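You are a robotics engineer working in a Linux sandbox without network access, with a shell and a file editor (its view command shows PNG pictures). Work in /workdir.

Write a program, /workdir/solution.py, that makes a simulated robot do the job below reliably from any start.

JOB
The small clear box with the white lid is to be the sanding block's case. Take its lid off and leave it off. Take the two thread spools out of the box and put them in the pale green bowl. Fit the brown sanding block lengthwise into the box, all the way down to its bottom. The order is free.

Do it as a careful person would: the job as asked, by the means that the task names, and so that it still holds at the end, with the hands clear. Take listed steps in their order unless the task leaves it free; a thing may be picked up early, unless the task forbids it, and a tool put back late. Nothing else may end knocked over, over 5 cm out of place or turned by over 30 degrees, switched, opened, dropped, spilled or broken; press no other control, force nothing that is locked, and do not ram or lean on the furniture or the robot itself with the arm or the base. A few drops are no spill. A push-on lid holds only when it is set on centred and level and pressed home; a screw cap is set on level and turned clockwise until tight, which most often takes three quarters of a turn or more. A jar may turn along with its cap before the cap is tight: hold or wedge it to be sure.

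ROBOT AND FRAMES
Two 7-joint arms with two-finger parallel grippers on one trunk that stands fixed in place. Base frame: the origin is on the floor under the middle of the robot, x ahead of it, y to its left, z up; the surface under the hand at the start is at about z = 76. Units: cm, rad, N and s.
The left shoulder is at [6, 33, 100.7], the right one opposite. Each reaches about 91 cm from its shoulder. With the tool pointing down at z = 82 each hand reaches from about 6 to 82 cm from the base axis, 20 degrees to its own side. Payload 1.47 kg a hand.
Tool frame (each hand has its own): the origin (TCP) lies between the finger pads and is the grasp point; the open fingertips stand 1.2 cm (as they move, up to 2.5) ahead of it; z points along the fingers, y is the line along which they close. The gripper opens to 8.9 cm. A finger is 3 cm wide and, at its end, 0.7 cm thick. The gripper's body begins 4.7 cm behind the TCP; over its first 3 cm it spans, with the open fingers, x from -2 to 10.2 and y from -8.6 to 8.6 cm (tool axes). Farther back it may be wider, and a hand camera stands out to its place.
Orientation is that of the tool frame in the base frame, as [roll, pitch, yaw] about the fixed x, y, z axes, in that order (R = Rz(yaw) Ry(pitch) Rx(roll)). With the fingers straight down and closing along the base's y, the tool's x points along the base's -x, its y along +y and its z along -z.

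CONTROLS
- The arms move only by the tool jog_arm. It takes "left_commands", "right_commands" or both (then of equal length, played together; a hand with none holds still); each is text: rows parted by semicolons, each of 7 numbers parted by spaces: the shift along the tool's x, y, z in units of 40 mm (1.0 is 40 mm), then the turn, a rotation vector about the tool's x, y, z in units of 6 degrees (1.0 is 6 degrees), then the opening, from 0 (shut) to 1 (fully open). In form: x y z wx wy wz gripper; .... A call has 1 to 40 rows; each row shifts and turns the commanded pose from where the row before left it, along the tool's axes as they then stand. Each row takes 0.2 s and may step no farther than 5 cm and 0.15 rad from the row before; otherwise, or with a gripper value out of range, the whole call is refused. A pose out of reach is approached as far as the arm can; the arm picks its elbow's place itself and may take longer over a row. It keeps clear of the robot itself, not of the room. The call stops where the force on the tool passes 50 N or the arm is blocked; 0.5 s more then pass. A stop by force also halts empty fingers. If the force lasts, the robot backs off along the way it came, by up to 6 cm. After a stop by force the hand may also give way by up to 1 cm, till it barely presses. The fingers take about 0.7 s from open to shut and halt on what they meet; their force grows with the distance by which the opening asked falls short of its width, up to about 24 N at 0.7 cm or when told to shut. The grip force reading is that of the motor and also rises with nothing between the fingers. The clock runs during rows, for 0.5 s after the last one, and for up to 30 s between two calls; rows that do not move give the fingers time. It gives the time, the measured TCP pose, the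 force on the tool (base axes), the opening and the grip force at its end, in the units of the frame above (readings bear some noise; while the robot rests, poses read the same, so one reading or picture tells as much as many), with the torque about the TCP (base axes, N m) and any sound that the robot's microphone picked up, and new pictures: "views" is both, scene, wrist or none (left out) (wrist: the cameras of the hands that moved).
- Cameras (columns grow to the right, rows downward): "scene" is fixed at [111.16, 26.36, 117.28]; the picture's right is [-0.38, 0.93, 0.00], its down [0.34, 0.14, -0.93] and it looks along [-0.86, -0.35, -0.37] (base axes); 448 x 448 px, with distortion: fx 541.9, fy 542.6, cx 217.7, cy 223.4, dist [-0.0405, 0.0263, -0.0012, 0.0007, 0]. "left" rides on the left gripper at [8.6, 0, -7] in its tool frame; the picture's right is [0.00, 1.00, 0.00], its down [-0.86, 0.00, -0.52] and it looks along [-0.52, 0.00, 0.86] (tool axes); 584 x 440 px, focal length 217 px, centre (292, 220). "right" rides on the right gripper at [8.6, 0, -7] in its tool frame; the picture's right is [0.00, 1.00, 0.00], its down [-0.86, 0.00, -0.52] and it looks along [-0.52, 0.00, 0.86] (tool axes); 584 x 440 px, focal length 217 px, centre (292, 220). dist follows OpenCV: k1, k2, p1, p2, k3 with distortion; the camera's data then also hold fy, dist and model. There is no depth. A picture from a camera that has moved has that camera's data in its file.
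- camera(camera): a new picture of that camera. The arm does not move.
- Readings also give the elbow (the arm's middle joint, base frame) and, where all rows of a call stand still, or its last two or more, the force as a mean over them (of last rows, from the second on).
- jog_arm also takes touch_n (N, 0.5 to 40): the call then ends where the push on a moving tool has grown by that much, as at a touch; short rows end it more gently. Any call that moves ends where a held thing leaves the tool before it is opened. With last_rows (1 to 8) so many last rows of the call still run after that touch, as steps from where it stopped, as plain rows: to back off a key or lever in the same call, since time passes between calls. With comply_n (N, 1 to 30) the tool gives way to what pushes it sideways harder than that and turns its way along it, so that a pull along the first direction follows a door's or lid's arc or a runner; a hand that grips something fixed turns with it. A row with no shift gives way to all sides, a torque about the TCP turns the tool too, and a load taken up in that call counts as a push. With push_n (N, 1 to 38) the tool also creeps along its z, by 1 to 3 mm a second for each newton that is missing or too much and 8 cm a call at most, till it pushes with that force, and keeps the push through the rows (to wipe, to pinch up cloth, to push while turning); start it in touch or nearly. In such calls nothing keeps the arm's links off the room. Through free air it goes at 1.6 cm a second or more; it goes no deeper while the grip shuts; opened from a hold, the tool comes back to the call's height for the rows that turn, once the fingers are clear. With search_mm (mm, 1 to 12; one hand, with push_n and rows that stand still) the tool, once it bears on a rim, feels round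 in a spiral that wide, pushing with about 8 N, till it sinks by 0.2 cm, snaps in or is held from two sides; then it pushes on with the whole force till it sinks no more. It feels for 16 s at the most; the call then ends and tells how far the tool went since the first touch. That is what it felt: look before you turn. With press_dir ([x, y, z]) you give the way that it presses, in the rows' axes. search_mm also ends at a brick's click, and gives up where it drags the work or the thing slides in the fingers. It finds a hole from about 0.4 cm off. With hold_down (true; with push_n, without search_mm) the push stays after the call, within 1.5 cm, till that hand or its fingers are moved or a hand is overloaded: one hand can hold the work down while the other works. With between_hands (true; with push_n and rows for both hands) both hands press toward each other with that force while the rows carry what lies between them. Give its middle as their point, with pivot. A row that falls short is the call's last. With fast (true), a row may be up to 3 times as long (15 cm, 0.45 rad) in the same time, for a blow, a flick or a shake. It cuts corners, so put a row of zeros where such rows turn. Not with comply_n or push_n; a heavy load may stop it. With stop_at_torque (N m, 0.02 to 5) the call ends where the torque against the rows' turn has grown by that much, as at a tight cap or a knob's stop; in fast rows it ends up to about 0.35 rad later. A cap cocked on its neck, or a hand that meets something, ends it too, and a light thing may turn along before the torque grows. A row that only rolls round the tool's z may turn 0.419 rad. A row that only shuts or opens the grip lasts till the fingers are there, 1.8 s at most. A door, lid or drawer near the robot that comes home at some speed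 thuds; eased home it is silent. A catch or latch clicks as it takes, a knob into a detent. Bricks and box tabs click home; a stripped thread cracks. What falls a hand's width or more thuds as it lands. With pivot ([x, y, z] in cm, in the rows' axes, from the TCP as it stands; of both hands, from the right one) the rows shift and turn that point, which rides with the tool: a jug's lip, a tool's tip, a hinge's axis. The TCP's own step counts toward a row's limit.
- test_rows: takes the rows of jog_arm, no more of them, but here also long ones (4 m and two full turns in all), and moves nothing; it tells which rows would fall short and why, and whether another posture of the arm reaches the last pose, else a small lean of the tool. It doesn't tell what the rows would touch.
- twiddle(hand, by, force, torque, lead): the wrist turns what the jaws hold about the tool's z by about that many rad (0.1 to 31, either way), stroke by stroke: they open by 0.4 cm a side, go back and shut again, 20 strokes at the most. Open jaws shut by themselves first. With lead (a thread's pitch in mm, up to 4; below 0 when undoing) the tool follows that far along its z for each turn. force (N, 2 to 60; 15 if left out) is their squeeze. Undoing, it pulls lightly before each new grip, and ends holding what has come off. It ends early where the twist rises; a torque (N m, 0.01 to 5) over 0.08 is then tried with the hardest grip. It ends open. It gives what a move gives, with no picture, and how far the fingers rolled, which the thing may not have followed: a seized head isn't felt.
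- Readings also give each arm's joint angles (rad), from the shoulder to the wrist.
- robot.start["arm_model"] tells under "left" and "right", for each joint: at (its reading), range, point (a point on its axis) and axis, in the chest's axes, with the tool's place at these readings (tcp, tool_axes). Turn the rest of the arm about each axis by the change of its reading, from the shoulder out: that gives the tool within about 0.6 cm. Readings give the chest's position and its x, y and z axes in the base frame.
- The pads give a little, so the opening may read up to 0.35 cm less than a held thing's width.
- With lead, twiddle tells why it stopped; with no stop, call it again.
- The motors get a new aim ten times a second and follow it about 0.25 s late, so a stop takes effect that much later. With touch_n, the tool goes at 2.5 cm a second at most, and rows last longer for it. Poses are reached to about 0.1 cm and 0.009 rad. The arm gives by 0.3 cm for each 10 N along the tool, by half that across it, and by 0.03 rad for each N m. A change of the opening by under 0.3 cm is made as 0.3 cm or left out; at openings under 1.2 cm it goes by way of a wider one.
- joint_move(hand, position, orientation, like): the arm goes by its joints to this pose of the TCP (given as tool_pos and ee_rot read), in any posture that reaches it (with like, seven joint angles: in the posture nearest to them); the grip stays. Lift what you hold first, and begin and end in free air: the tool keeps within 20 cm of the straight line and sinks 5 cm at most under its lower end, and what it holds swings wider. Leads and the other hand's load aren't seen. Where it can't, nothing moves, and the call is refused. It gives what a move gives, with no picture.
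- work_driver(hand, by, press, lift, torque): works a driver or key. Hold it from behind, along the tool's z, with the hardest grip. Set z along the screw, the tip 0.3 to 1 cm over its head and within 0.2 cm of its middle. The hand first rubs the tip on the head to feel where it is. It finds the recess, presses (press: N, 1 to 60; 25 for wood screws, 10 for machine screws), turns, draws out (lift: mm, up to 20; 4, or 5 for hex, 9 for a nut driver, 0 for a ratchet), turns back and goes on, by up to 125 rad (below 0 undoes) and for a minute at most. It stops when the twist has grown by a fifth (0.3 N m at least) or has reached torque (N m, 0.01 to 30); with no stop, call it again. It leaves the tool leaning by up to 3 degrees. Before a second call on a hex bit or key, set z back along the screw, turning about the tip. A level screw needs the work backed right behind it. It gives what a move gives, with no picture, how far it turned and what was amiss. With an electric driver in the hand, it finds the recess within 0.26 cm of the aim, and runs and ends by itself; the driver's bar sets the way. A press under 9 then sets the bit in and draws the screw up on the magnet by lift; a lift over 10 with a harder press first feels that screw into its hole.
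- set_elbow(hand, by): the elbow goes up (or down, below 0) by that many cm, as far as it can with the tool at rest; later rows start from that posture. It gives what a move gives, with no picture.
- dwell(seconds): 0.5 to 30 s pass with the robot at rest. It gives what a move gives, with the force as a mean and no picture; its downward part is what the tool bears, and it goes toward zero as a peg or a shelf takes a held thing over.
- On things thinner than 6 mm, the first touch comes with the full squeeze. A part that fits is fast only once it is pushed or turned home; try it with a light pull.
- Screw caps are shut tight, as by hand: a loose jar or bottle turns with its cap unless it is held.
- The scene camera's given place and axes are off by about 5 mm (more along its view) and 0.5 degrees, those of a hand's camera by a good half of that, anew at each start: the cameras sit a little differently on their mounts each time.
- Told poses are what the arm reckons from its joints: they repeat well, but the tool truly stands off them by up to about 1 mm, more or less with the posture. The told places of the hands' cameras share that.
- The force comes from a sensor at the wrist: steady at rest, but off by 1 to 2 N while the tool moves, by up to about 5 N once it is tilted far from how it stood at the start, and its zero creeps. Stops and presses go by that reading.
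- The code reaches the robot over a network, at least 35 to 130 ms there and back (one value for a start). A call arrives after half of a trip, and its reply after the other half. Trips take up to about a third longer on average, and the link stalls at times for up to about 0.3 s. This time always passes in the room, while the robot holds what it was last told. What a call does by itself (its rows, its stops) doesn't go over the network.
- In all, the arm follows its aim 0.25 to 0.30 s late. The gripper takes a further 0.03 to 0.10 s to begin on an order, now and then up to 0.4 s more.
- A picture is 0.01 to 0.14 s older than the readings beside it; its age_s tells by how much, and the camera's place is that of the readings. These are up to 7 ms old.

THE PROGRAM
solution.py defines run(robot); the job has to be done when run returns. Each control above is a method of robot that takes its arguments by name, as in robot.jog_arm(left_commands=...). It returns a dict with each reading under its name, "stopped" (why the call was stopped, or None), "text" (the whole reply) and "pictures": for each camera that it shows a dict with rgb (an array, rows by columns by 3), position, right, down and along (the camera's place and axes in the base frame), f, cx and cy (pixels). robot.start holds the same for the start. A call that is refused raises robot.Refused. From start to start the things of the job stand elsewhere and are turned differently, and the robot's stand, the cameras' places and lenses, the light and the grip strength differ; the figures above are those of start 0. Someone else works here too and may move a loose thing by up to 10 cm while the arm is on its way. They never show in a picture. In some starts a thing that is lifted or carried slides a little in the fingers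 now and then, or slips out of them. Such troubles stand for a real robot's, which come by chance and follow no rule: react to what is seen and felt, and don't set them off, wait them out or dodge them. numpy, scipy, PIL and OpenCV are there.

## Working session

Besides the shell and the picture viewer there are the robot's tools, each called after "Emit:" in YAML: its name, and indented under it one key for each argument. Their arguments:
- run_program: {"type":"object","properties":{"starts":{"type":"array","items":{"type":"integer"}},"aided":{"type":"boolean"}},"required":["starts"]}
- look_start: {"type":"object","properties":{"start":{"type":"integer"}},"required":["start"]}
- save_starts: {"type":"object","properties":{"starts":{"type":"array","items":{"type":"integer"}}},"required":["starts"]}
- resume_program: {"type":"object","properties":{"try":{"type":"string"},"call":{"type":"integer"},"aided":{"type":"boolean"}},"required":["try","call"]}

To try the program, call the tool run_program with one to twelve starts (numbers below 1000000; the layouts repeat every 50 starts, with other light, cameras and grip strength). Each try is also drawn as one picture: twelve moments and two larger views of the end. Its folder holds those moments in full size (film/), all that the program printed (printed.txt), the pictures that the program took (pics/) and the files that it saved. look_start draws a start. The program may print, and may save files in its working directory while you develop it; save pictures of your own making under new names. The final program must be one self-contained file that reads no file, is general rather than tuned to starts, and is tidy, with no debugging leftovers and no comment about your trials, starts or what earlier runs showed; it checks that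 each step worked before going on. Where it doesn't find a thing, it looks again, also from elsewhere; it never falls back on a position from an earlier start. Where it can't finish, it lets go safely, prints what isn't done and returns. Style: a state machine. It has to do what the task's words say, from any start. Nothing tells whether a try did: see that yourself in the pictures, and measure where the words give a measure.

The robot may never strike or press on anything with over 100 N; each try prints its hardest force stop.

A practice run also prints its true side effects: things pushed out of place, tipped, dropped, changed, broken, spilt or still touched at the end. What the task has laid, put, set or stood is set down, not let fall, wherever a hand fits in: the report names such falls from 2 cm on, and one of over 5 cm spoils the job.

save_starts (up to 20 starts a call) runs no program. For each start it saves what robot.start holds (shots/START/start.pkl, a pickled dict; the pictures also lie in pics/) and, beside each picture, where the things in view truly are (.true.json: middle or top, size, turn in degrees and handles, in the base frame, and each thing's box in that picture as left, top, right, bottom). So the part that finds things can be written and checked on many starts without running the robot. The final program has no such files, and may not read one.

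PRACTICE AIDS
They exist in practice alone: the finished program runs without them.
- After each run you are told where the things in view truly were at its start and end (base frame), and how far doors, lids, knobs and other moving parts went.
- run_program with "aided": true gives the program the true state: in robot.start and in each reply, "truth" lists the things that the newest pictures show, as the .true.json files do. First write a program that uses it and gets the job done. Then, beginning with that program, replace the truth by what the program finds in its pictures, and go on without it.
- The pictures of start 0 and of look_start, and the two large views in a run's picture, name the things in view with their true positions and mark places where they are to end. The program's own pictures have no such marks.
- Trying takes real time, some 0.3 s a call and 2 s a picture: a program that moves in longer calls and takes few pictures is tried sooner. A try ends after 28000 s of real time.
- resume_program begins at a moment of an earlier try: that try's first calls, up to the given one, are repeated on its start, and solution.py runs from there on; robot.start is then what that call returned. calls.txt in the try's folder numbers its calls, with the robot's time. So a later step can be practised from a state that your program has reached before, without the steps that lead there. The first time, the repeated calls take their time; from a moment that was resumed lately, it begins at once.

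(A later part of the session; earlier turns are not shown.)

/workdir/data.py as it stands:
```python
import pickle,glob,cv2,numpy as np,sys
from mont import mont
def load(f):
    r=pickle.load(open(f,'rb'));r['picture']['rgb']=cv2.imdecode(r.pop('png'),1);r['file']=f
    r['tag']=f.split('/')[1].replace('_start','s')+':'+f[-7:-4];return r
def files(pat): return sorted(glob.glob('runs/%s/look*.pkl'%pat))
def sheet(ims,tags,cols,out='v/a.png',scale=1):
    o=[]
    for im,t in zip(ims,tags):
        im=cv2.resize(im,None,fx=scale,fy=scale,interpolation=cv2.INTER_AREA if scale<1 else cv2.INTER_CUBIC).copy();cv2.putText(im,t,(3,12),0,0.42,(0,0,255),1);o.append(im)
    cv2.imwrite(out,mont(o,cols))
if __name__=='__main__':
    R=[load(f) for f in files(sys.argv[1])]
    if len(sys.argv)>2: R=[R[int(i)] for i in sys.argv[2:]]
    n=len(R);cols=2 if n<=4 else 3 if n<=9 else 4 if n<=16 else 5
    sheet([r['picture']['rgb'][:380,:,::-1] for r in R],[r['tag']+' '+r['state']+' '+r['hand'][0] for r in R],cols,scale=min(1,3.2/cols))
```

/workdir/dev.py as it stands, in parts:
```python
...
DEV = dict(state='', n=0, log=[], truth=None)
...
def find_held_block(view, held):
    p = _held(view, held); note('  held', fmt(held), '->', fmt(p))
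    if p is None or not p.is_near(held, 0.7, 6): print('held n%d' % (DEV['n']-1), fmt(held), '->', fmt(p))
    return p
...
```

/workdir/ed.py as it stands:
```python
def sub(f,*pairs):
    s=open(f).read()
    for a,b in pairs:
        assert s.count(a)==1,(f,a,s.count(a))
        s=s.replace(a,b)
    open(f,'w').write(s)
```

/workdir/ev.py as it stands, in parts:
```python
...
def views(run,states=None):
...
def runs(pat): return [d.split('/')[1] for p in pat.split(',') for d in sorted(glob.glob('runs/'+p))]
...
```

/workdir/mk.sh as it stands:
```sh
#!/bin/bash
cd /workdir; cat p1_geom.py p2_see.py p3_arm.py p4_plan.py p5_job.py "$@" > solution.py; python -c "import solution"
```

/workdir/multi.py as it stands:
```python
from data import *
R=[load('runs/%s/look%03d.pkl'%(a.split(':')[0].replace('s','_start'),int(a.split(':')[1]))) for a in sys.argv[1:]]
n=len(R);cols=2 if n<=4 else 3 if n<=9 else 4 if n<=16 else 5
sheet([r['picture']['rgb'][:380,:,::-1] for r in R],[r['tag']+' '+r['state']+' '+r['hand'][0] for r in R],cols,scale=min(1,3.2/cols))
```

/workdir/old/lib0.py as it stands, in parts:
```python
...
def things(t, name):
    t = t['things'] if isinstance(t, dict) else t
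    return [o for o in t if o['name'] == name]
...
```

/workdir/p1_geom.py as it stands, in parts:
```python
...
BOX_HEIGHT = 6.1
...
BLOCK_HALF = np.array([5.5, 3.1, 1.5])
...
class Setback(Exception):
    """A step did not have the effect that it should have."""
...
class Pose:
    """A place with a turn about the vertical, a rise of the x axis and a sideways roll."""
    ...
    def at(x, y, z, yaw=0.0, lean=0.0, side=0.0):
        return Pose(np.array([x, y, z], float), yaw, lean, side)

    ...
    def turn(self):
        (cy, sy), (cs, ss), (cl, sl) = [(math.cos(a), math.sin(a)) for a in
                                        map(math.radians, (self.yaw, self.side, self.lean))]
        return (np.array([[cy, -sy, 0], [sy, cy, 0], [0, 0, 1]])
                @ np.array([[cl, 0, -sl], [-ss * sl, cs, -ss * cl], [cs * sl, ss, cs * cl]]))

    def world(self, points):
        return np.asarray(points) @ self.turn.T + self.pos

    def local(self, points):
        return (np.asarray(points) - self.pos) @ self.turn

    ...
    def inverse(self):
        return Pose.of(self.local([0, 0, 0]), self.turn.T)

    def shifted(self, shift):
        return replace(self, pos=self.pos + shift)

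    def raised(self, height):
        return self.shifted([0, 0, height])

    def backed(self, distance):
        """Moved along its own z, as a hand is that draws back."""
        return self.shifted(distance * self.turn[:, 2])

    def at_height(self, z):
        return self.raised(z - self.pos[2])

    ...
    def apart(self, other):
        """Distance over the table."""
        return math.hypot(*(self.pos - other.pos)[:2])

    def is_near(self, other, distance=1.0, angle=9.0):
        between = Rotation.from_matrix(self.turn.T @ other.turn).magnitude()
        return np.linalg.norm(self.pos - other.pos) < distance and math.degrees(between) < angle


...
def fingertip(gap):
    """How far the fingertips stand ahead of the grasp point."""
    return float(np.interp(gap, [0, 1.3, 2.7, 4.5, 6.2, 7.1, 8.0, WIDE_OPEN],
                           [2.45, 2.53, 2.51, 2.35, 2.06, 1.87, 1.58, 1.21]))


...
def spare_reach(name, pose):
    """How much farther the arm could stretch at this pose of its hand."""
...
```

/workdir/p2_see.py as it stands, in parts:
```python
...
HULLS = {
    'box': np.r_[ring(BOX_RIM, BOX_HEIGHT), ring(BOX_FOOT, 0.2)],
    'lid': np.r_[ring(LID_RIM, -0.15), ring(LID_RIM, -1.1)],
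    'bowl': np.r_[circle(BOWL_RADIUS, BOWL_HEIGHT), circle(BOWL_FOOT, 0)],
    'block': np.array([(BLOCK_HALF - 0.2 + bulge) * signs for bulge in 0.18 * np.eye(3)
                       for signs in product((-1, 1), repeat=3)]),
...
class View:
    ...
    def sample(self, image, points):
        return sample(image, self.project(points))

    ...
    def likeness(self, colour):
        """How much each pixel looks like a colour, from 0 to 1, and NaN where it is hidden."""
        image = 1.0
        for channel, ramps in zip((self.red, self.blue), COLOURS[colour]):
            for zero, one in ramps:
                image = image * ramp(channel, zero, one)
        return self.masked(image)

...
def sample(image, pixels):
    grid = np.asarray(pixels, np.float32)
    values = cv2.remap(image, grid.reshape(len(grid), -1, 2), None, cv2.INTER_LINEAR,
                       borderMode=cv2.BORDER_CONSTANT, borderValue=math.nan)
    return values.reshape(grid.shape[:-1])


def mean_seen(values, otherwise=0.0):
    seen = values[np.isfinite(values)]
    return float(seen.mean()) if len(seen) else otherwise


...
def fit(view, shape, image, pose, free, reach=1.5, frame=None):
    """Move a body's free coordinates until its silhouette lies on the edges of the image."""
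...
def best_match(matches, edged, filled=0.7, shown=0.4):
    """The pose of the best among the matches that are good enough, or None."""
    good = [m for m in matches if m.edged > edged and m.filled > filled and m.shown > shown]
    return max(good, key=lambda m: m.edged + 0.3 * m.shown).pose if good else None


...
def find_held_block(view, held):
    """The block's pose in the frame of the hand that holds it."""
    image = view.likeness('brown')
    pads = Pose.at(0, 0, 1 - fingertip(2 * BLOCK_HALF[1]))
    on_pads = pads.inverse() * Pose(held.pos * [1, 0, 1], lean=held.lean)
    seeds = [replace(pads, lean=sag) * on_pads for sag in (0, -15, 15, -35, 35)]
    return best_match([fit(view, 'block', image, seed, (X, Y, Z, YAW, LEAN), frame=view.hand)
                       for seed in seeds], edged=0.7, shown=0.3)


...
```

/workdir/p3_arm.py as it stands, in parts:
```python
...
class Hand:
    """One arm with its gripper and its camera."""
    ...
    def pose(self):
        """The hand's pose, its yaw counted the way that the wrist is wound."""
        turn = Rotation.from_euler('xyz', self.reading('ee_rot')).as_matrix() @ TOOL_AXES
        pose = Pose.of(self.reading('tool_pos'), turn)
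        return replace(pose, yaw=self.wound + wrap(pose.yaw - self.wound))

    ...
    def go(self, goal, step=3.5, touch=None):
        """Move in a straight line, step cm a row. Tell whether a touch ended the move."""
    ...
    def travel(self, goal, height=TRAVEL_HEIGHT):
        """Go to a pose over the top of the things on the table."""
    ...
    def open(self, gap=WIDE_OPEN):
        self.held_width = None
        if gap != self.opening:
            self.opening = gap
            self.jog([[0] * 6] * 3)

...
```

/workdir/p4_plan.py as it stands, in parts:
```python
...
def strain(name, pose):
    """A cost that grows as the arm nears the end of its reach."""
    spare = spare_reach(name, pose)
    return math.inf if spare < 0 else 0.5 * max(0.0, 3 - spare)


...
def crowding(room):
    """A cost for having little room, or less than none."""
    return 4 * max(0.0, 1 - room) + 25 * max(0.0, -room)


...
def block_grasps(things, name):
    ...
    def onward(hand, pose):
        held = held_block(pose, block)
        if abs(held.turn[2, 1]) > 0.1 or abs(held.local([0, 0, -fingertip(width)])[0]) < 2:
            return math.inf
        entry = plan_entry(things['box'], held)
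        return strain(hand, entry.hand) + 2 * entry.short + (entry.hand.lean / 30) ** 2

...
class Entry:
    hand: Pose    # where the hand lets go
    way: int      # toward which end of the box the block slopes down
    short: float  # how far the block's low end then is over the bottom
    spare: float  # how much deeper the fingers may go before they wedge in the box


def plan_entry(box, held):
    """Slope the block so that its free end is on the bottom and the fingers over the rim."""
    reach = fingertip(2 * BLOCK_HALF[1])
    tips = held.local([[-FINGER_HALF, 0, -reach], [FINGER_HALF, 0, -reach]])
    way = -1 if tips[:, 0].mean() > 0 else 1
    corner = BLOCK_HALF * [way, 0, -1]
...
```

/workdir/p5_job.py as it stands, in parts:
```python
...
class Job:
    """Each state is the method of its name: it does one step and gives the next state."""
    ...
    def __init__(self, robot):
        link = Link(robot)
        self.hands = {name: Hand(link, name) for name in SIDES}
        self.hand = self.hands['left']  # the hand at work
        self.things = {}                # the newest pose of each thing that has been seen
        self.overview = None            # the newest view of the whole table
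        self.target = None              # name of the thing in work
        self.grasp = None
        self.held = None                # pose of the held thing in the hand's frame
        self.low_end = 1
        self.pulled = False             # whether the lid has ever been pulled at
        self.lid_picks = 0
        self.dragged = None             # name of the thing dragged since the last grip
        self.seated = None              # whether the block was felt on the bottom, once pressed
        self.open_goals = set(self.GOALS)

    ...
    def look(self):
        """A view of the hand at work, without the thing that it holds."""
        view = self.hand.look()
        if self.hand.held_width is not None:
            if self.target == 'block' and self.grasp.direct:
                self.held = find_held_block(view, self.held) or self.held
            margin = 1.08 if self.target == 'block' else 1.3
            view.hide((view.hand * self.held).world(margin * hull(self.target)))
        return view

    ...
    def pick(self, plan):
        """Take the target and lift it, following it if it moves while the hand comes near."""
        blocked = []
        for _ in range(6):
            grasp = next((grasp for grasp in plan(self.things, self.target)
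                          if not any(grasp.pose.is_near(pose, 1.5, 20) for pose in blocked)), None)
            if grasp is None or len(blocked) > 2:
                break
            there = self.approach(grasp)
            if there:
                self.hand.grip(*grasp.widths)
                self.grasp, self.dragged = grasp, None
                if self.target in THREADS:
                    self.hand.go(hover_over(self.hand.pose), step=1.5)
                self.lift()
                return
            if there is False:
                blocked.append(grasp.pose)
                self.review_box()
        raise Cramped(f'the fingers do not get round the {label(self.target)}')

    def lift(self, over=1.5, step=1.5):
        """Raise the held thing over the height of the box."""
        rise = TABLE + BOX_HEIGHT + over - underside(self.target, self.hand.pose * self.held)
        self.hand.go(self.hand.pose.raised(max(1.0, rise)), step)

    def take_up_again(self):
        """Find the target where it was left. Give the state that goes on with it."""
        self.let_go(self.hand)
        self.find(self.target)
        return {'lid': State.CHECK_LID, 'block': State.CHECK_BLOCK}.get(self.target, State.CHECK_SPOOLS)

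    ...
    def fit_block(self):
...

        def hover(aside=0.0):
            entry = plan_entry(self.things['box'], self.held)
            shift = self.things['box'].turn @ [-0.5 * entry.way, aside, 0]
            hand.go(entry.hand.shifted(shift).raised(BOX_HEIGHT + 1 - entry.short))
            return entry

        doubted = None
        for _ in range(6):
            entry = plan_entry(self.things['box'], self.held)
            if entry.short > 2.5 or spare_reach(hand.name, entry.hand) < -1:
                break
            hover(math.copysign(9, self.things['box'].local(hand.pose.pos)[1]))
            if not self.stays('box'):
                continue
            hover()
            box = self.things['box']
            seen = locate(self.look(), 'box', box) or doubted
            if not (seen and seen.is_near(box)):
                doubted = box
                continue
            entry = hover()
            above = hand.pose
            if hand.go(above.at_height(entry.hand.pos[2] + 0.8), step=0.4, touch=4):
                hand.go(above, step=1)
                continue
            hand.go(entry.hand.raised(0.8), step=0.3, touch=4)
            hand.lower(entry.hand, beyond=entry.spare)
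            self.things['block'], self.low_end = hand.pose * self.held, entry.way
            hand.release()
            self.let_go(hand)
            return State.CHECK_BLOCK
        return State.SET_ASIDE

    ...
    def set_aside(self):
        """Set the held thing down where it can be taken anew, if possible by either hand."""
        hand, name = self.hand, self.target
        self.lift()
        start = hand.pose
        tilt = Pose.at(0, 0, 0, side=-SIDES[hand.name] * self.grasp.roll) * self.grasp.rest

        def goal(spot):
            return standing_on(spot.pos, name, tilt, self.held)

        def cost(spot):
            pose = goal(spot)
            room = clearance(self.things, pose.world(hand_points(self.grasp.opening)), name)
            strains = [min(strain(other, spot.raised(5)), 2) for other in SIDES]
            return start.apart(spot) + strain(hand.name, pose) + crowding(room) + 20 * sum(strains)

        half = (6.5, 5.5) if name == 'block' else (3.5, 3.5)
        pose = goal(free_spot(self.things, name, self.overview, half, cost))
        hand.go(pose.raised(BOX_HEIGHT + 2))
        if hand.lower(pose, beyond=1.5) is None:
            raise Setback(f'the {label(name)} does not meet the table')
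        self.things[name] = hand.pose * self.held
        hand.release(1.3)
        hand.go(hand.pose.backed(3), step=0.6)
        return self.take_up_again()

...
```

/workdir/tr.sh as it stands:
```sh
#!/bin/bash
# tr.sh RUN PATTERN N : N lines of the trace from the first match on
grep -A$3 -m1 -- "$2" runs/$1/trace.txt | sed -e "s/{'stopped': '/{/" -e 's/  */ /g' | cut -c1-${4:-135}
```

View /workdir/v/a.png

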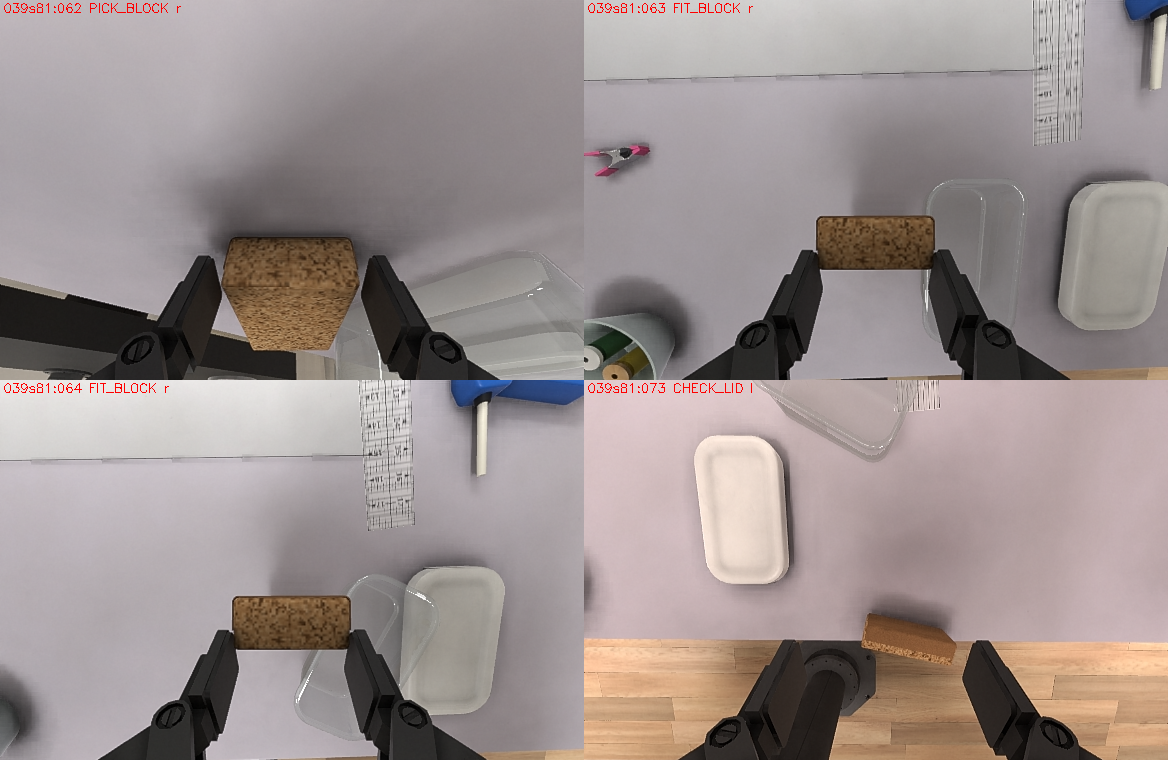

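```bash
cd /workdir && cat > c20.py <<'E'
from ev import *
import sys
for run in runs('01[5-9]*,02*,03*'):
    last=None
    for f in files(run):
        r=pickle.load(open(f,'rb'))
        if r['state'] not in('FIT_BLOCK',) or not r['held']: last=None; continue
        T=[o for o in r['truth'] if o['name']=='sanding block']
        if not T or len(r['pose'])<6: continue
        h=Pose.at(*r['pose']);c=h.local(T[0]['centre'])
        d=np.linalg.norm(c-[0,0,-2.06])
        if abs(d-3.72)>0.45: print(run,f[-7:-4],c,'dist %.1f'%d,'tilt',T[0]['tilt'],'hand lean %.0f'%h.lean)
E
python c20.py | head -40
```

```text
038_start78 021 [ 0.97  0.02 -6.37] dist 4.4 tilt 51 hand lean -3
039_start81 063 [-1.59  0.12 -6.89] dist 5.1 tilt 78 hand lean 21
039_start81 064 [-1.47  0.13 -6.86] dist 5.0 tilt 78 hand lean 21
039_start81 065 [-1.5   0.08 -6.85] dist 5.0 tilt 78 hand lean 21
039_start81 066 [-1.53  0.03 -6.89] dist 5.1 tilt 79 hand lean 22
039_start81 067 [-1.76  0.07 -7.35] dist 5.6 tilt 77 hand lean 22
039_start81 068 [-1.91  0.16 -7.41] dist 5.7 tilt 77 hand lean 21
039_start81 069 [-1.69 -0.02 -7.27] dist 5.5 tilt 77 hand lean 22
```

```bash
cd /workdir && cat > c21.py <<'E'
from ev import *
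import re
from multiprocessing import Pool
def one(run):
    out=[]
    try: H=[l for l in open(f'runs/{run}/trace.txt') if l.startswith('  held')]
    except OSError: return out
    try: V=[(r,v) for r,v in views(run,['FIT_BLOCK']) if r['held']]
    except Exception as e: return out
    if len(H)!=len(V): return out
    for k,(l,(r,v)) in enumerate(zip(H,V)):
        a=[float(x) for x in re.findall(r'-?\d+\.?\d*',l.split('->')[0])]
        if len(a)!=6: continue
        held=Pose.at(*a);image=v.likeness('brown')
        m=fit(v,'block',image,Pose(held.pos*[1,0,1],lean=held.lean),(X,Y,Z,YAW,LEAN),frame=v.hand)
        grid=np.array(list(product(np.linspace(-.9,.9,7),(-.6,0,.6),(-.7,.7))))*BLOCK_HALF
        s=v.sample(image,(v.hand*held).world(grid))
        out.append((run,k,a[0],a[4],m.edged,m.filled,m.shown,np.linalg.norm(m.pose.pos-held.pos),m.pose.lean-held.lean,mean_seen(s),np.isfinite(s).mean()))
    return out
if __name__=='__main__':
    with Pool(2) as p: R=sum(p.map(one,runs('02*,03*')),[])
    print(len(R))
    A=np.array([x[4:] for x in R]);print(np.percentile(A,[10,50,90],axis=0))
    for x in R:
        if x[4]<.85 or x[7]>.8 or abs(x[8])>6 or x[9]<.9: print(x[0],x[1],' '.join('%.2f'%y for y in x[2:]))
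E
python c21.py; python multi.py 038s81:33 038s78:21
```

```text
96
[[ 0.81  1.    0.42  0.07 -1.79  0.99  0.93]
 [ 1.    1.    0.77  0.2   0.27  1.    1.  ]
 [ 1.    1.    0.78  0.49  3.35  1.    1.  ]]
025_start50 1 -3.50 30.00 0.84 1.00 0.66 0.27 -2.00 1.00 1.00
025_start51 2 3.50 -32.00 0.81 1.00 0.77 0.43 2.29 1.00 1.00
025_start54 0 3.40 -30.00 0.83 1.00 0.78 0.36 0.39 1.00 1.00
025_start54 1 3.30 -30.00 0.81 1.00 0.77 0.38 0.03 1.00 1.00
025_start55 0 3.30 -30.00 0.84 1.00 0.78 0.22 0.54 1.00 1.00
033_start61 1 -4.00 28.00 0.77 1.00 0.66 0.10 -0.04 1.00 1.00
033_start63 1 3.50 -30.00 0.81 1.00 0.77 0.27 0.76 1.00 1.00
033_start64 0 3.40 -30.00 0.81 1.00 0.77 0.37 0.70 1.00 1.00
033_start64 1 3.40 -29.00 0.81 1.00 0.77 0.10 -0.23 1.00 1.00
033_start65 1 3.40 -31.00 0.83 1.00 0.77 0.20 1.55 1.00 1.00
038_start78 0 3.30 -30.00 0.87 1.00 0.86 3.82 -12.68 0.78 1.00
038_start78 1 3.30 -30.00 0.80 1.00 0.78 0.40 0.80 1.00 1.00
038_start78 2 3.30 -29.00 0.81 1.00 0.77 0.04 -0.21 1.00 1.00
038_start80 0 3.40 -30.00 0.81 1.00 0.78 0.20 0.64 1.00 1.00
038_start80 1 3.40 -29.00 0.81 1.00 0.77 0.09 -0.17 1.00 1.00
039_start81 0 3.30 -30.00 0.82 1.00 0.77 0.28 0.29 1.00 1.00
039_start81 2 -3.70 15.00 0.57 0.63 0.75 2.38 16.02 0.14 1.00
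039_start81 3 -3.70 15.00 0.58 0.65 0.76 2.52 17.47 0.14 1.00
039_start81 4 -3.70 15.00 0.58 0.67 0.75 2.60 18.36 0.14 1.00
039_start81 5 -3.70 15.00 0.55 0.58 0.76 1.97 11.47 0.20 1.00
039_start81 6 -3.70 15.00 0.50 0.86 0.92 6.02 17.33 0.72 1.00
039_start81 7 -3.70 15.00 0.61 0.80 0.79 3.82 26.24 0.13 1.00
039_start81 8 -3.70 15.00 0.57 0.70 0.79 3.07 17.90 0.29 1.00
```

View /workdir/v/a.png

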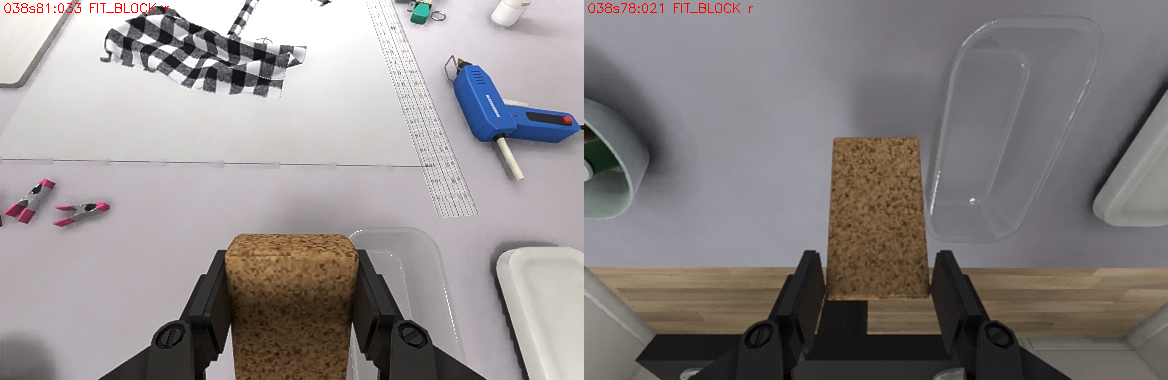

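```bash
cd /workdir && python - <<'E'
from ed import sub
sub('p2_see.py',
('''    """The block's pose in the frame of the hand that holds it."""
    image = view.likeness('brown')
    pads = Pose.at(0, 0, 1 - fingertip(2 * BLOCK_HALF[1]))
    on_pads = pads.inverse() * Pose(held.pos * [1, 0, 1], lean=held.lean)
    seeds = [replace(pads, lean=sag) * on_pads for sag in (0, -15, 15, -35, 35)]
    return best_match([fit(view, 'block', image, seed, (X, Y, Z, YAW, LEAN), frame=view.hand)
                       for seed in seeds], edged=0.7, shown=0.3)
''','''    """The block's pose in the frame of the hand that holds it, or None if it has slid far."""
    image = view.likeness('brown')
    seed = Pose(held.pos * [1, 0, 1], lean=held.lean)
    match = fit(view, 'block', image, seed, (X, Y, Z, YAW, LEAN), frame=view.hand)
    seen = best_match([match], edged=0.7, shown=0.3) or held
    filled = mean_seen(view.sample(image, (view.hand * seen).world(0.65 * HULLS['block'])), 1.0)
    return seen if filled > 0.8 and seen.is_near(held, 1.4, 15) else None
'''))
sub('p4_plan.py',
('''    spare: float  # how much deeper the fingers may go before they wedge in the box
''','''    spare: float  # how much deeper the fingers may go before they wedge in the box

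    @property
    def over(self):
        """Where the hand holds the block over the rim."""
        back = Pose.at(0, 0, 0, self.hand.yaw).world([-0.5 * self.way, 0, 0])
        return self.hand.shifted(back).raised(BOX_HEIGHT + 1 - self.short)
'''),
('return strain(hand, entry.hand) + 2','return strain(hand, entry.over) + 2'))
sub('p5_job.py',
('''        self.low_end = 1
''','''        self.hanging = False            # whether the held block has slid and hangs by one end
        self.low_end = 1
'''),
('''                self.held = find_held_block(view, self.held) or self.held
''','''                seen = find_held_block(view, self.held)
                if seen is None:
                    self.hanging = True
                    raise Setback('the block has slid in the fingers')
                self.held = seen
'''),
('self.grasp, self.dragged = grasp, None','self.grasp, self.dragged, self.hanging = grasp, None, False'),
('''    def take_up_again(self):''','''    def tilt_flat(self, pose):
        """Stand a hanging block on the table and tilt it about its foot, toward the hand's pose."""
        hand, way = self.hand, math.copysign(1, self.held.pos[0])
        foot = pose.shifted([9 * way, 0, -1])
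        hand.travel(foot.raised(18), height=foot.pos[2] + 18)
        hand.go(foot, step=0.3, touch=3)
        length = hand.pose.pos[2] - foot.pos[2]
        for angle in range(13, 66, 13):
            swung = Pose.at(0, 0, 0, lean=way * angle).world([0, 0, length])
            hand.go(foot.shifted(swung), step=0.4, touch=12)

    def take_up_again(self):'''),
('''        def hover(aside=0.0):
            entry = plan_entry(self.things['box'], self.held)
            shift = self.things['box'].turn @ [-0.5 * entry.way, aside, 0]
            hand.go(entry.hand.shifted(shift).raised(BOX_HEIGHT + 1 - entry.short))
            return entry

        doubted = None
        for _ in range(6):
            entry = plan_entry(self.things['box'], self.held)
            if entry.short > 2.5 or spare_reach(hand.name, entry.hand) < -1:
                break
            hover(math.copysign(9, self.things['box'].local(hand.pose.pos)[1]))
''','''        def hover():
            entry = plan_entry(self.things['box'], self.held)
            hand.go(entry.over)
            return entry

        doubted = None
        for _ in range(6):
            self.look()
            entry = plan_entry(self.things['box'], self.held)
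            if entry.short > 2.5 or spare_reach(hand.name, entry.over) < -1:
                break
            beside = [entry.over.shifted(y * self.things['box'].turn[:, 1]) for y in (9, -9)]
            hand.go(min(beside, key=lambda pose: (spare_reach(hand.name, pose) < 0,
                                                  pose.apart(hand.pose))))
'''),
('''            above = hand.pose
            if hand.go(above.at_height(entry.hand.pos[2] + 0.8), step=0.4, touch=4):
                hand.go(above, step=1)
''','''            if hand.go(entry.over.at_height(entry.hand.pos[2] + 0.8), step=0.4, touch=4):
                hand.go(entry.over, step=1)
'''),
('''        hand.go(pose.raised(BOX_HEIGHT + 2))
        if hand.lower''','''        if self.hanging:
            self.tilt_flat(pose)
        else:
            hand.go(pose.raised(BOX_HEIGHT + 2))
        if hand.lower'''))
E
cat > dev_slide.py <<'E'

# shallow grips, to practise with a block that has slid
_grip = Hand.grip
def _shallow(self, least, most):
    if DEV['state'] == 'PICK_BLOCK' and DEV.setdefault('slides', [1.5, 1.1, 0.7]):
        d = DEV['slides'].pop(0); print('shallow', d, 'lean', round(self.pose.lean), 'n%d' % DEV['n'])
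        self.go(self.pose.raised(d))
    _grip(self, least, most)
Hand.grip = _shallow
Job.MOST_SETBACKS = 11
E
./mk.sh dev.py dev_slide.py
```

```text
(no output)
```

Emit:
run_program:
  starts: [81,86,87,88]
  aided: true

```text
start 81: the program ran to its end; ended at 298 s after 163 calls; force stops 0; side effects: none; picture: runs/040_start81/film.png
truly, at the start (base frame, cm): notions box middle [63.0, -15.0, 79.0], turned 0.0 degrees; thread spool middle [60.0, -15.0, 78.5], turned -90.0 degrees; bead bowl middle [52.5, 23.3, 78.6], turned -67.0 degrees; thread spool middle [66.0, -15.0, 78.5], turned -90.0 degrees; sanding block middle [67.0, -2.5, 77.5], turned -114.0 degrees; lid middle [63.0, -15.0, 81.9], turned 0.0 degrees
truly, at the end (base frame, cm): notions box middle [63.1, -15.1, 79.0], turned 0.0 degrees; thread spool middle [51.6, 22.2, 78.5], turned -39.0 degrees; bead bowl middle [52.5, 23.3, 78.6], turned -67.0 degrees; thread spool middle [53.7, 24.8, 78.5], turned -31.0 degrees; sanding block middle [63.0, -15.1, 78.6], turned 180.0 degrees; lid middle [61.7, -33.3, 77.8], turned 1.0 degrees
truly, parts that move: third clamp jaw turns from 0 (shut) to 34 (open) degrees: -0 at the start, -0 to -0 on the way, -0 at the end; second clamp jaw turns from 0 (shut) to 34 (open) degrees: -0 at the start, -0 to -0 on the way, -0 at the end; first clamp jaw turns from 0 (shut) to 34 (open) degrees: -0 at the start, -0 to -0 on the way, -0 at the end; fourth clamp jaw turns from 0 (shut) to 34 (open) degrees: -0 at the start, -0 to -0 on the way, -0 at the end; fifth clamp jaw turns from 0 (shut) to 34 (open) degrees: -0 at the start, -0 to -0 on the way, -0 at the end; glue stick slides from 0 (shut) to 60 (open) mm: 0 at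 the start, 0 to 0 on the way, 0 at the end; glue gun trigger turns from 0 (shut) to 17 (open) degrees: -0 at the start, -0 to -0 on the way, -0 at the end; glue gun switch slides from 0 (shut) to 6 (open) mm: -0 at the start, -0 to -0 on the way, -0 at the end
shallow 1.5 lean 0 n21
held n21 -3.8 -0.0 -1.7 y0 l-0 s-0 -> None
n22 FIT_BLOCK: the block has slid in the fingers
aside block direct
n22 SET_ASIDE: the left hand fell short of its goal
shallow 1.1 lean 0 n28
held n28 -3.7 -0.0 -1.7 y-0 l0 s-0 -> -3.5 -0.1 -2.7 y-0 l4 s0
Done: the lid off the box; both spools in the bowl; the block down in the box
looks 35 cpu 11 press [0.09, 0.91, 0.09]

start 86: the program ran to its end; ended at 284 s after 163 calls; force stops 0; side effects: none; picture: runs/040_start86/film.png
truly, at the start (base frame, cm): notions box middle [53.0, -15.0, 79.0], turned 0.0 degrees; thread spool middle [50.0, -15.0, 78.5], turned -90.0 degrees; bead bowl middle [46.3, 19.8, 78.6], turned 176.0 degrees; thread spool middle [56.0, -15.0, 78.5], turned -90.0 degrees; sanding block middle [48.5, -1.6, 77.5], turned 141.0 degrees; lid middle [53.0, -15.0, 81.9], turned 0.0 degrees; spring clamp middle [64.3, 20.5, 76.5], turned -75.0 degrees; fifth clamp jaw middle [65.5, 21.2, 76.5], turned to -0.0 degrees (shut 0.0, open 34.0); spring clamp middle [66.3, 27.0, 76.5], turned -24.0 degrees; fourth clamp jaw middle [66.5, 28.3, 76.5], turned to -0.0 degrees (shut 0.0, open 34.0); spring clamp middle [65.6, 32.3, 76.5], turned 22.0 degrees; third clamp jaw middle [64.8, 33.4, 76.5], turned to -0.0 degrees (shut 0.0, open 34.0); spring clamp middle [66.2, 37.9, 76.5], turned -12.0 degrees; glue stick middle [72.3, -34.9, 77.4], slid to 0.0 (shut 0.0, open 6.0); second clamp jaw middle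 [66.2, 39.3, 76.5], turned to -0.0 degrees (shut 0.0, open 34.0); spring clamp middle [66.0, 42.8, 76.5], turned 10.0 degrees
truly, at the end (base frame, cm): notions box middle [53.3, -14.9, 79.0], turned 0.0 degrees; thread spool middle [44.9, 20.2, 78.5], turned -18.0 degrees; bead bowl middle [46.3, 19.8, 78.6], turned 176.0 degrees; thread spool middle [48.2, 19.5, 78.5], turned -97.0 degrees; sanding block middle [53.4, -14.9, 78.6], turned -180.0 degrees; lid middle [53.5, -34.0, 77.8], turned 0.0 degrees; spring clamp middle [66.2, 37.9, 76.5], turned -12.0 degrees; third clamp jaw middle [64.8, 33.4, 76.5], turned to -0.0 degrees (shut 0.0, open 34.0); spring clamp middle [65.6, 32.3, 76.5], turned 22.0 degrees; fourth clamp jaw middle [66.5, 28.3, 76.5], turned to -0.0 degrees (shut 0.0, open 34.0); spring clamp middle [66.3, 27.0, 76.5], turned -24.0 degrees; glue stick middle [72.3, -34.9, 77.4], slid to 0.0 (shut 0.0, open 6.0)
truly, parts that move: fifth clamp jaw turns from 0 (shut) to 34 (open) degrees: -0 at the start, -0 to -0 on the way, -0 at the end; fourth clamp jaw turns from 0 (shut) to 34 (open) degrees: -0 at the start, -0 to -0 on the way, -0 at the end; third clamp jaw turns from 0 (shut) to 34 (open) degrees: -0 at the start, -0 to -0 on the way, -0 at the end; glue stick slides from 0 (shut) to 60 (open) mm: 0 at the start, 0 to 0 on the way, 0 at the end; second clamp jaw turns from 0 (shut) to 34 (open) degrees: -0 at the start, -0 to -0 on the way, -0 at the end; first clamp jaw turns from 0 (shut) to 34 (open) degrees: -0 at the start, -0 to -0 on the way, -0 at the end
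shallow 1.5 lean 30 n21
held n21 3.4 -0.0 -3.6 y-0 l-30 s-0 -> None
n22 FIT_BLOCK: the block has slid in the fingers
aside block direct
shallow 1.1 lean 30 n26
held n26 3.4 -0.1 -3.7 y0 l-30 s-0 -> 2.9 -0.0 -4.8 y-0 l-30 s0
Done: the lid off the box; both spools in the bowl; the block down in the box
looks 33 cpu 11 press [0.49, 1.26, 0.47]

start 87: the program ran to its end; ended at 282 s after 161 calls; force stops 0; side effects: none; picture: runs/040_start87/film.png
truly, at the start (base frame, cm): notions box middle [58.0, -10.0, 79.0], turned 0.0 degrees; thread spool middle [55.0, -10.0, 78.5], turned -90.0 degrees; bead bowl middle [68.0, 10.6, 78.6], turned 23.0 degrees; thread spool middle [61.0, -10.0, 78.5], turned -90.0 degrees; sanding block middle [58.0, 30.3, 77.5], turned -108.0 degrees; lid middle [58.0, -10.0, 81.9], turned 0.0 degrees; spring clamp middle [69.3, 25.5, 76.5], turned -75.0 degrees; fifth clamp jaw middle [70.5, 26.1, 76.5], turned to -0.0 degrees (shut 0.0, open 34.0); spring clamp middle [71.3, 32.0, 76.5], turned -24.0 degrees; fourth clamp jaw middle [71.5, 33.3, 76.5], turned to -0.0 degrees (shut 0.0, open 34.0); spring clamp middle [70.6, 37.3, 76.5], turned 22.0 degrees; third clamp jaw middle [69.8, 38.4, 76.5], turned to -0.0 degrees (shut 0.0, open 34.0); spring clamp middle [71.2, 42.9, 76.5], turned -12.0 degrees
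truly, at the end (base frame, cm): notions box middle [58.4, -9.9, 79.0], turned 0.0 degrees; thread spool middle [69.8, 9.9, 78.5], turned -113.0 degrees; bead bowl middle [68.0, 10.6, 78.6], turned 22.0 degrees; thread spool middle [66.7, 11.0, 78.5], turned -112.0 degrees; sanding block middle [58.5, -9.9, 78.6], turned -180.0 degrees; lid middle [58.0, -30.0, 77.8], turned 0.0 degrees; first clamp jaw middle [70.4, 49.1, 76.5], turned to -0.0 degrees (shut 0.0, open 34.0); spring clamp middle [71.0, 47.8, 76.5], turned 10.0 degrees; spring clamp middle [71.2, 42.9, 76.5], turned -12.0 degrees; second clamp jaw middle [71.2, 44.3, 76.5], turned to -0.0 degrees (shut 0.0, open 34.0); third clamp jaw middle [69.8, 38.4, 76.5], turned to -0.0 degrees (shut 0.0, open 34.0); spring clamp middle [70.6, 37.3, 76.5], turned 22.0 degrees; fourth clamp jaw middle [71.5, 33.3, 76.5], turned to -0.0 degrees (shut 0.0, open 34.0)
truly, parts that move: fifth clamp jaw turns from 0 (shut) to 34 (open) degrees: -0 at the start, -0 to -0 on the way, -0 at the end; fourth clamp jaw turns from 0 (shut) to 34 (open) degrees: -0 at the start, -0 to -0 on the way, -0 at the end; third clamp jaw turns from 0 (shut) to 34 (open) degrees: -0 at the start, -0 to -0 on the way, -0 at the end; first clamp jaw turns from 0 (shut) to 34 (open) degrees: -0 at the start, -0 to -0 on the way, -0 at the end; second clamp jaw turns from 0 (shut) to 34 (open) degrees: -0 at the start, -0 to -0 on the way, -0 at the end; glue stick slides from 0 (shut) to 60 (open) mm: 0 at the start, 0 to 0 on the way, 0 at the end
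shallow 1.5 lean 30 n21
held n21 3.4 0.0 -3.7 y-0 l-30 s0 -> None
n22 FIT_BLOCK: the block has slid in the fingers
aside block direct
shallow 1.1 lean 30 n26
held n26 3.4 0.0 -3.6 y-0 l-30 s-0 -> 2.9 -0.1 -4.9 y-0 l-30 s0
Done: the lid off the box; both spools in the bowl; the block down in the box
looks 33 cpu 11 press [0.59, 1.3, 0.54]

start 88: the program ran to its end; ended at 306 s after 166 calls; force stops 0; side effects: none; picture: runs/040_start88/film.png
truly, at the start (base frame, cm): notions box middle [63.0, -10.0, 79.0], turned 0.0 degrees; thread spool middle [60.0, -10.0, 78.5], turned -90.0 degrees; bead bowl middle [63.3, 30.6, 78.6], turned 29.0 degrees; thread spool middle [66.0, -10.0, 78.5], turned -90.0 degrees; sanding block middle [57.0, 7.2, 77.5], turned 138.0 degrees; lid middle [63.0, -10.0, 81.9], turned 0.0 degrees; spring clamp middle [74.3, 25.5, 76.5], turned -75.0 degrees; fifth clamp jaw middle [75.5, 26.1, 76.5], turned to -0.0 degrees (shut 0.0, open 34.0)
truly, at the end (base frame, cm): notions box middle [63.5, -9.8, 79.0], turned 1.0 degrees; thread spool middle [61.9, 30.7, 78.5], turned -92.0 degrees; bead bowl middle [63.4, 30.6, 78.6], turned 29.0 degrees; thread spool middle [65.4, 30.5, 78.5], turned -33.0 degrees; sanding block middle [63.6, -9.8, 78.6], turned -179.0 degrees; lid middle [63.7, -29.8, 77.8], turned 0.0 degrees
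truly, parts that move: fifth clamp jaw turns from 0 (shut) to 34 (open) degrees: -0 at the start, -0 to -0 on the way, -0 at the end; first clamp jaw turns from 0 (shut) to 34 (open) degrees: -0 at the start, -0 to -0 on the way, -0 at the end; third clamp jaw turns from 0 (shut) to 34 (open) degrees: -0 at the start, -0 to -0 on the way, -0 at the end; fourth clamp jaw turns from 0 (shut) to 34 (open) degrees: -0 at the start, -0 to -0 on the way, -0 at the end; second clamp jaw turns from 0 (shut) to 34 (open) degrees: -0 at the start, -0 to -0 on the way, -0 at the end; glue stick slides from 0 (shut) to 60 (open) mm: 0 at the start, 0 to 0 on the way, 0 at the end
shallow 1.5 lean 30 n21
held n21 3.3 0.0 -3.7 y0 l-30 s-0 -> None
n22 FIT_BLOCK: the block has slid in the fingers
aside block direct
n22 SET_ASIDE: the right hand fell short of its goal
shallow 1.1 lean 30 n28
held n28 3.4 0.0 -3.6 y0 l-30 s0 -> 2.9 -0.0 -4.9 y-0 l-31 s0
Done: the lid off the box; both spools in the bowl; the block down in the box
looks 35 cpu 11 press [0.52, 1.26, 0.55]
```

```bash
cd /workdir && ./tr.sh 040_start86 '^SET_ASIDE' 18 120; ./tr.sh 040_start88 '^SET_ASIDE' 14 200 | sed 's/approached as far as the arm can//'; ./tr.sh 040_start81 '^SET_ASIDE' 4 200| sed 's/approached as far as the arm can//'; grep "see n22 SURVEY block" runs/040_start8[18]/trace.txt; sed -i 's/01\[5-9\]\*,02\*,03\*/040*/' c20.py; python c20.py
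```

```text
SET_ASIDE 174s n22 right [44.98 1.27 78.98] -39 30 0 7.800000000000001 -1.6
 174.9 r [44.85 1.3 87.6 ] -39 30 -0 F [-0.5, -0.1, -0.8] gap 6.19 
 176.7 r [44.85 1.29 95.85] -39 30 -0 F [-0.5, 0.0, -1.2] gap 6.19 
 178.5 r [64.29 6.18 95.99] 0 30 -0 F [-0.4, 0.7, -1.3] gap 6.19 
 187.1 r [64.32 6.18 83.98] 0 30 -0 F [-0.5, 0.2, -1.5] gap 6.19 3 
 190.6 r [64.26 6.09 80.57] 0 31 0 F [-0.3, 0.3, -0.2] gap 6.19 3 {stopped in row 15 (right hand): the force on the tool
 191.6 r [63.7 6.06 80.64] -0 30 -0 F [0.0, 0.1, 0.3] gap 6.19 12 
 192.6 r [63.22 6.05 80.51] -0 30 0 F [0.4, 0.2, 3.5] gap 6.19 12 
 193.8 r [62.71 6.12 80.51] 0 30 0 F [1.1, -0.1, 9.6] gap 6.19 12 
 195.0 r [62.57 6.11 80.47] 0 30 0 F [3.1, -0.6, 18.2] gap 6.19 12 
 196.2 r [62.38 6.17 80.11] -0 31 1 F [4.3, -1.3, 23.9] gap 6.19 12 
 197.5 r [61.79 6.27 79.26] -0 30 0 F [-1.0, 0.4, 0.2] gap 6.19 12 {stopped in row 3 (right hand): the force on the tool
 199.9 r [61.02 6.3 79.24] -0 30 0 F [-1.2, 0.1, 1.3] gap 6.19 3 {stopped in row 9 (right hand): the force on the tool c
 201.3 r [61.07 6.2 79.04] -0 30 0 F [-0.7, 0.3, -1.3] gap 7.51 
 203.1 r [59.56 6.18 81.62] -0 30 0 F [-0.4, 0.0, -1.4] gap 7.51 
 204.7 r [59.52 6.22 88.92] 0 30 0 F [-0.6, 0.2, -1.7] gap 7.51 
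 205.9 r [54.76 6.24 95.9 ] -0 22 -0 F [-0.3, 0.1, -1.6] gap 7.51 
 see n22 SET_ASIDE block: 66.1 6.2 77.5 y-0 l-0 s0 | ([65.9, 6.3, 77.5], 180.0, 0)
CHECK_BLOCK 206s n23
SET_ASIDE 177s n22 right [53.38 10.22 78.98] -42 30 0 7.800000000000001 -1.6
 177.6 r [53.38 10.57 87.6 ] -42 30 0 F [0.9, -1.4, -1.2] gap 6.2 
 179.3 r [53.36 10.56 95.97] -42 30 0 F [0.7, -1.3, -0.9] gap 6.2 
 181.1 r [66.37 16.26 96. ] -10 30 -0 F [1.1, -1.5, -1.1] gap 6.2 {'right hand out of reach, ': 'row 6 (row 6: the arm is stretched; short by 1.6 cm and 0.07 rad)'}
 181.9 r [66.51 16.31 96. ] -9 30 -0 F [1.3, -1.6, -0.7] gap 6.2 {'right hand out of reach, ': 'row 1 (row 1: the arm is stretched; short by 2.0 cm and 0.087 rad)'}
 182.7 r [66.64 16.29 95.97] -9 30 0 F [0.7, -1.5, -0.8] gap 6.2 {'right hand out of reach, ': 'row 1 (row 1: the arm is stretched; short by 1.9 cm and 0.07 rad)'}
 183.4 r [66.72 16.4 95.96] -8 30 0 F [1.1, -1.5, -0.7] gap 6.2 {'right hand out of reach, ': 'row 1 (row 1: the arm is stretched; short by 1.9 cm and 0.07 rad)'}
 184.2 r [66.85 16.39 95.93] -8 30 0 F [0.9, -1.4, -0.7] gap 6.2 {'right hand out of reach, ': 'row 1 (row 1: the arm is stretched; short by 1.8 cm and 0.07 rad)'}
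RECOVER 184s n22
 192.8 r [66.91 16.48 83.93] -8 30 0 F [1.0, -1.6, -0.2] gap 6.2 3 
 196.2 r [66.92 16.48 80.57] -8 30 0 F [1.0, -1.5, 0.0] gap 6.2 3 {stopped in row 14 (right hand): the force on the tool changed by as mu'}
 197.6 r [66.92 16.48 80.58] -8 30 0 F [1.2, -1.3, -0.2] gap 7.19 
 199.3 r [66.84 16.47 88.89] -8 30 0 F [1.2, -1.8, -0.2] gap 7.19 
SURVEY 199s n22
 204.3 r [ 40.17 -50.07 103.92] 0 0 0 F [0.7, 0.1, 0.6] gap 7.19 
SET_ASIDE 182s n22 left [68.56 0.87 79.16] 66 0 0 7.800000000000001 1.4
 182.7 l [68.52 0.64 87.67] 65 0 0 F [0.0, -0.2, -0.7] gap 6.2 
 184.3 l [68.3 0.65 93.63] 65 0 -0 F [-0.2, -0.3, -0.7] gap 6.2 {'left hand out of reach, ': 'row 4 (row 4: the arm is stretched; short by 0.9 cm and 0.0 rad)'}
 185.2 l [68.11 0.7 94.2 ] 65 0 -0 F [-0.1, 0.3, -0.9] gap 6.2 {'left hand out of reach, ': 'row 1 (row 1: the arm is stretched; short by 0.8 cm and 0.0 rad)'}
 185.9 l [68.1 0.65 94.41] 65 0 -1 F [0.0, -0.3, -0.6] gap 6.2 {'left hand out of reach, ': 'row 1 (row 1: the arm is stretched; short by 0.9 cm and 0.0 rad)'}
runs/040_start81/trace.txt:  see n22 SURVEY block: 66.6 -2.8 77.5 y66 l-0 s0 | ([66.5, -2.6, 77.5], -114.0, 0)
runs/040_start88/trace.txt:  see n22 SURVEY block: 71.6 15.5 77.5 y-6 l-0 s0 | ([71.8, 15.8, 77.5], 172.0, 0)
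```

```bash
cd /workdir && python - <<'E'
from ed import sub
import re
s=open('p5_job.py').read()
a=s.index('    def tilt_flat');b=s.index('    def take_up_again')
open('p5_job.py','w').write((s[:a]+s[b:]).replace('hanging','sagging'))
sub('p5_job.py',
('whether the held block has slid and hangs by one end','whether the held block has slid, its free end down'),
('''        self.lift()
        start = hand.pose
''','''        headroom = 8.5 if self.sagging else 2.0
        self.lift(over=headroom)
        start = hand.pose
'''),
('''            return start.apart(spot) + strain(hand.name, pose) + crowding(room) + 20 * sum(strains)
''','''            return (start.apart(spot) + crowding(room) + 20 * sum(strains)
                    + strain(hand.name, pose.raised(BOX_HEIGHT + headroom)))
'''),
('''        if self.sagging:
            self.tilt_flat(pose)
        else:
            hand.go(pose.raised(BOX_HEIGHT + 2))
''','''        hand.go(pose.raised(BOX_HEIGHT + headroom))
        if self.sagging:
            hand.go(pose.raised(2.5), step=0.3, touch=10)  # the table tilts it back
'''))
E
cat > dev_slide.py <<'E'

# shallow grips, to practise with a block that has slid
_grip = Hand.grip
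def _shallow(self, least, most):
    if DEV['state'] == 'PICK_BLOCK' and DEV.setdefault('slides', [(1.2, 30), (0.6, 10)]):
        d, a = DEV['slides'].pop(0); print('shallow', d, 'lean', round(self.pose.lean), 'n%d' % DEV['n'])
        self.go((self.pose.backed(-2) * Pose.at(0, 0, 0, lean=math.copysign(a, DEV['job'].held.pos[0]))).backed(2).raised(d))
    _grip(self, least, most)
Hand.grip = _shallow
Job.MOST_SETBACKS = 11
E
./mk.sh dev.py dev_slide.py
```

```text
(no output)
```

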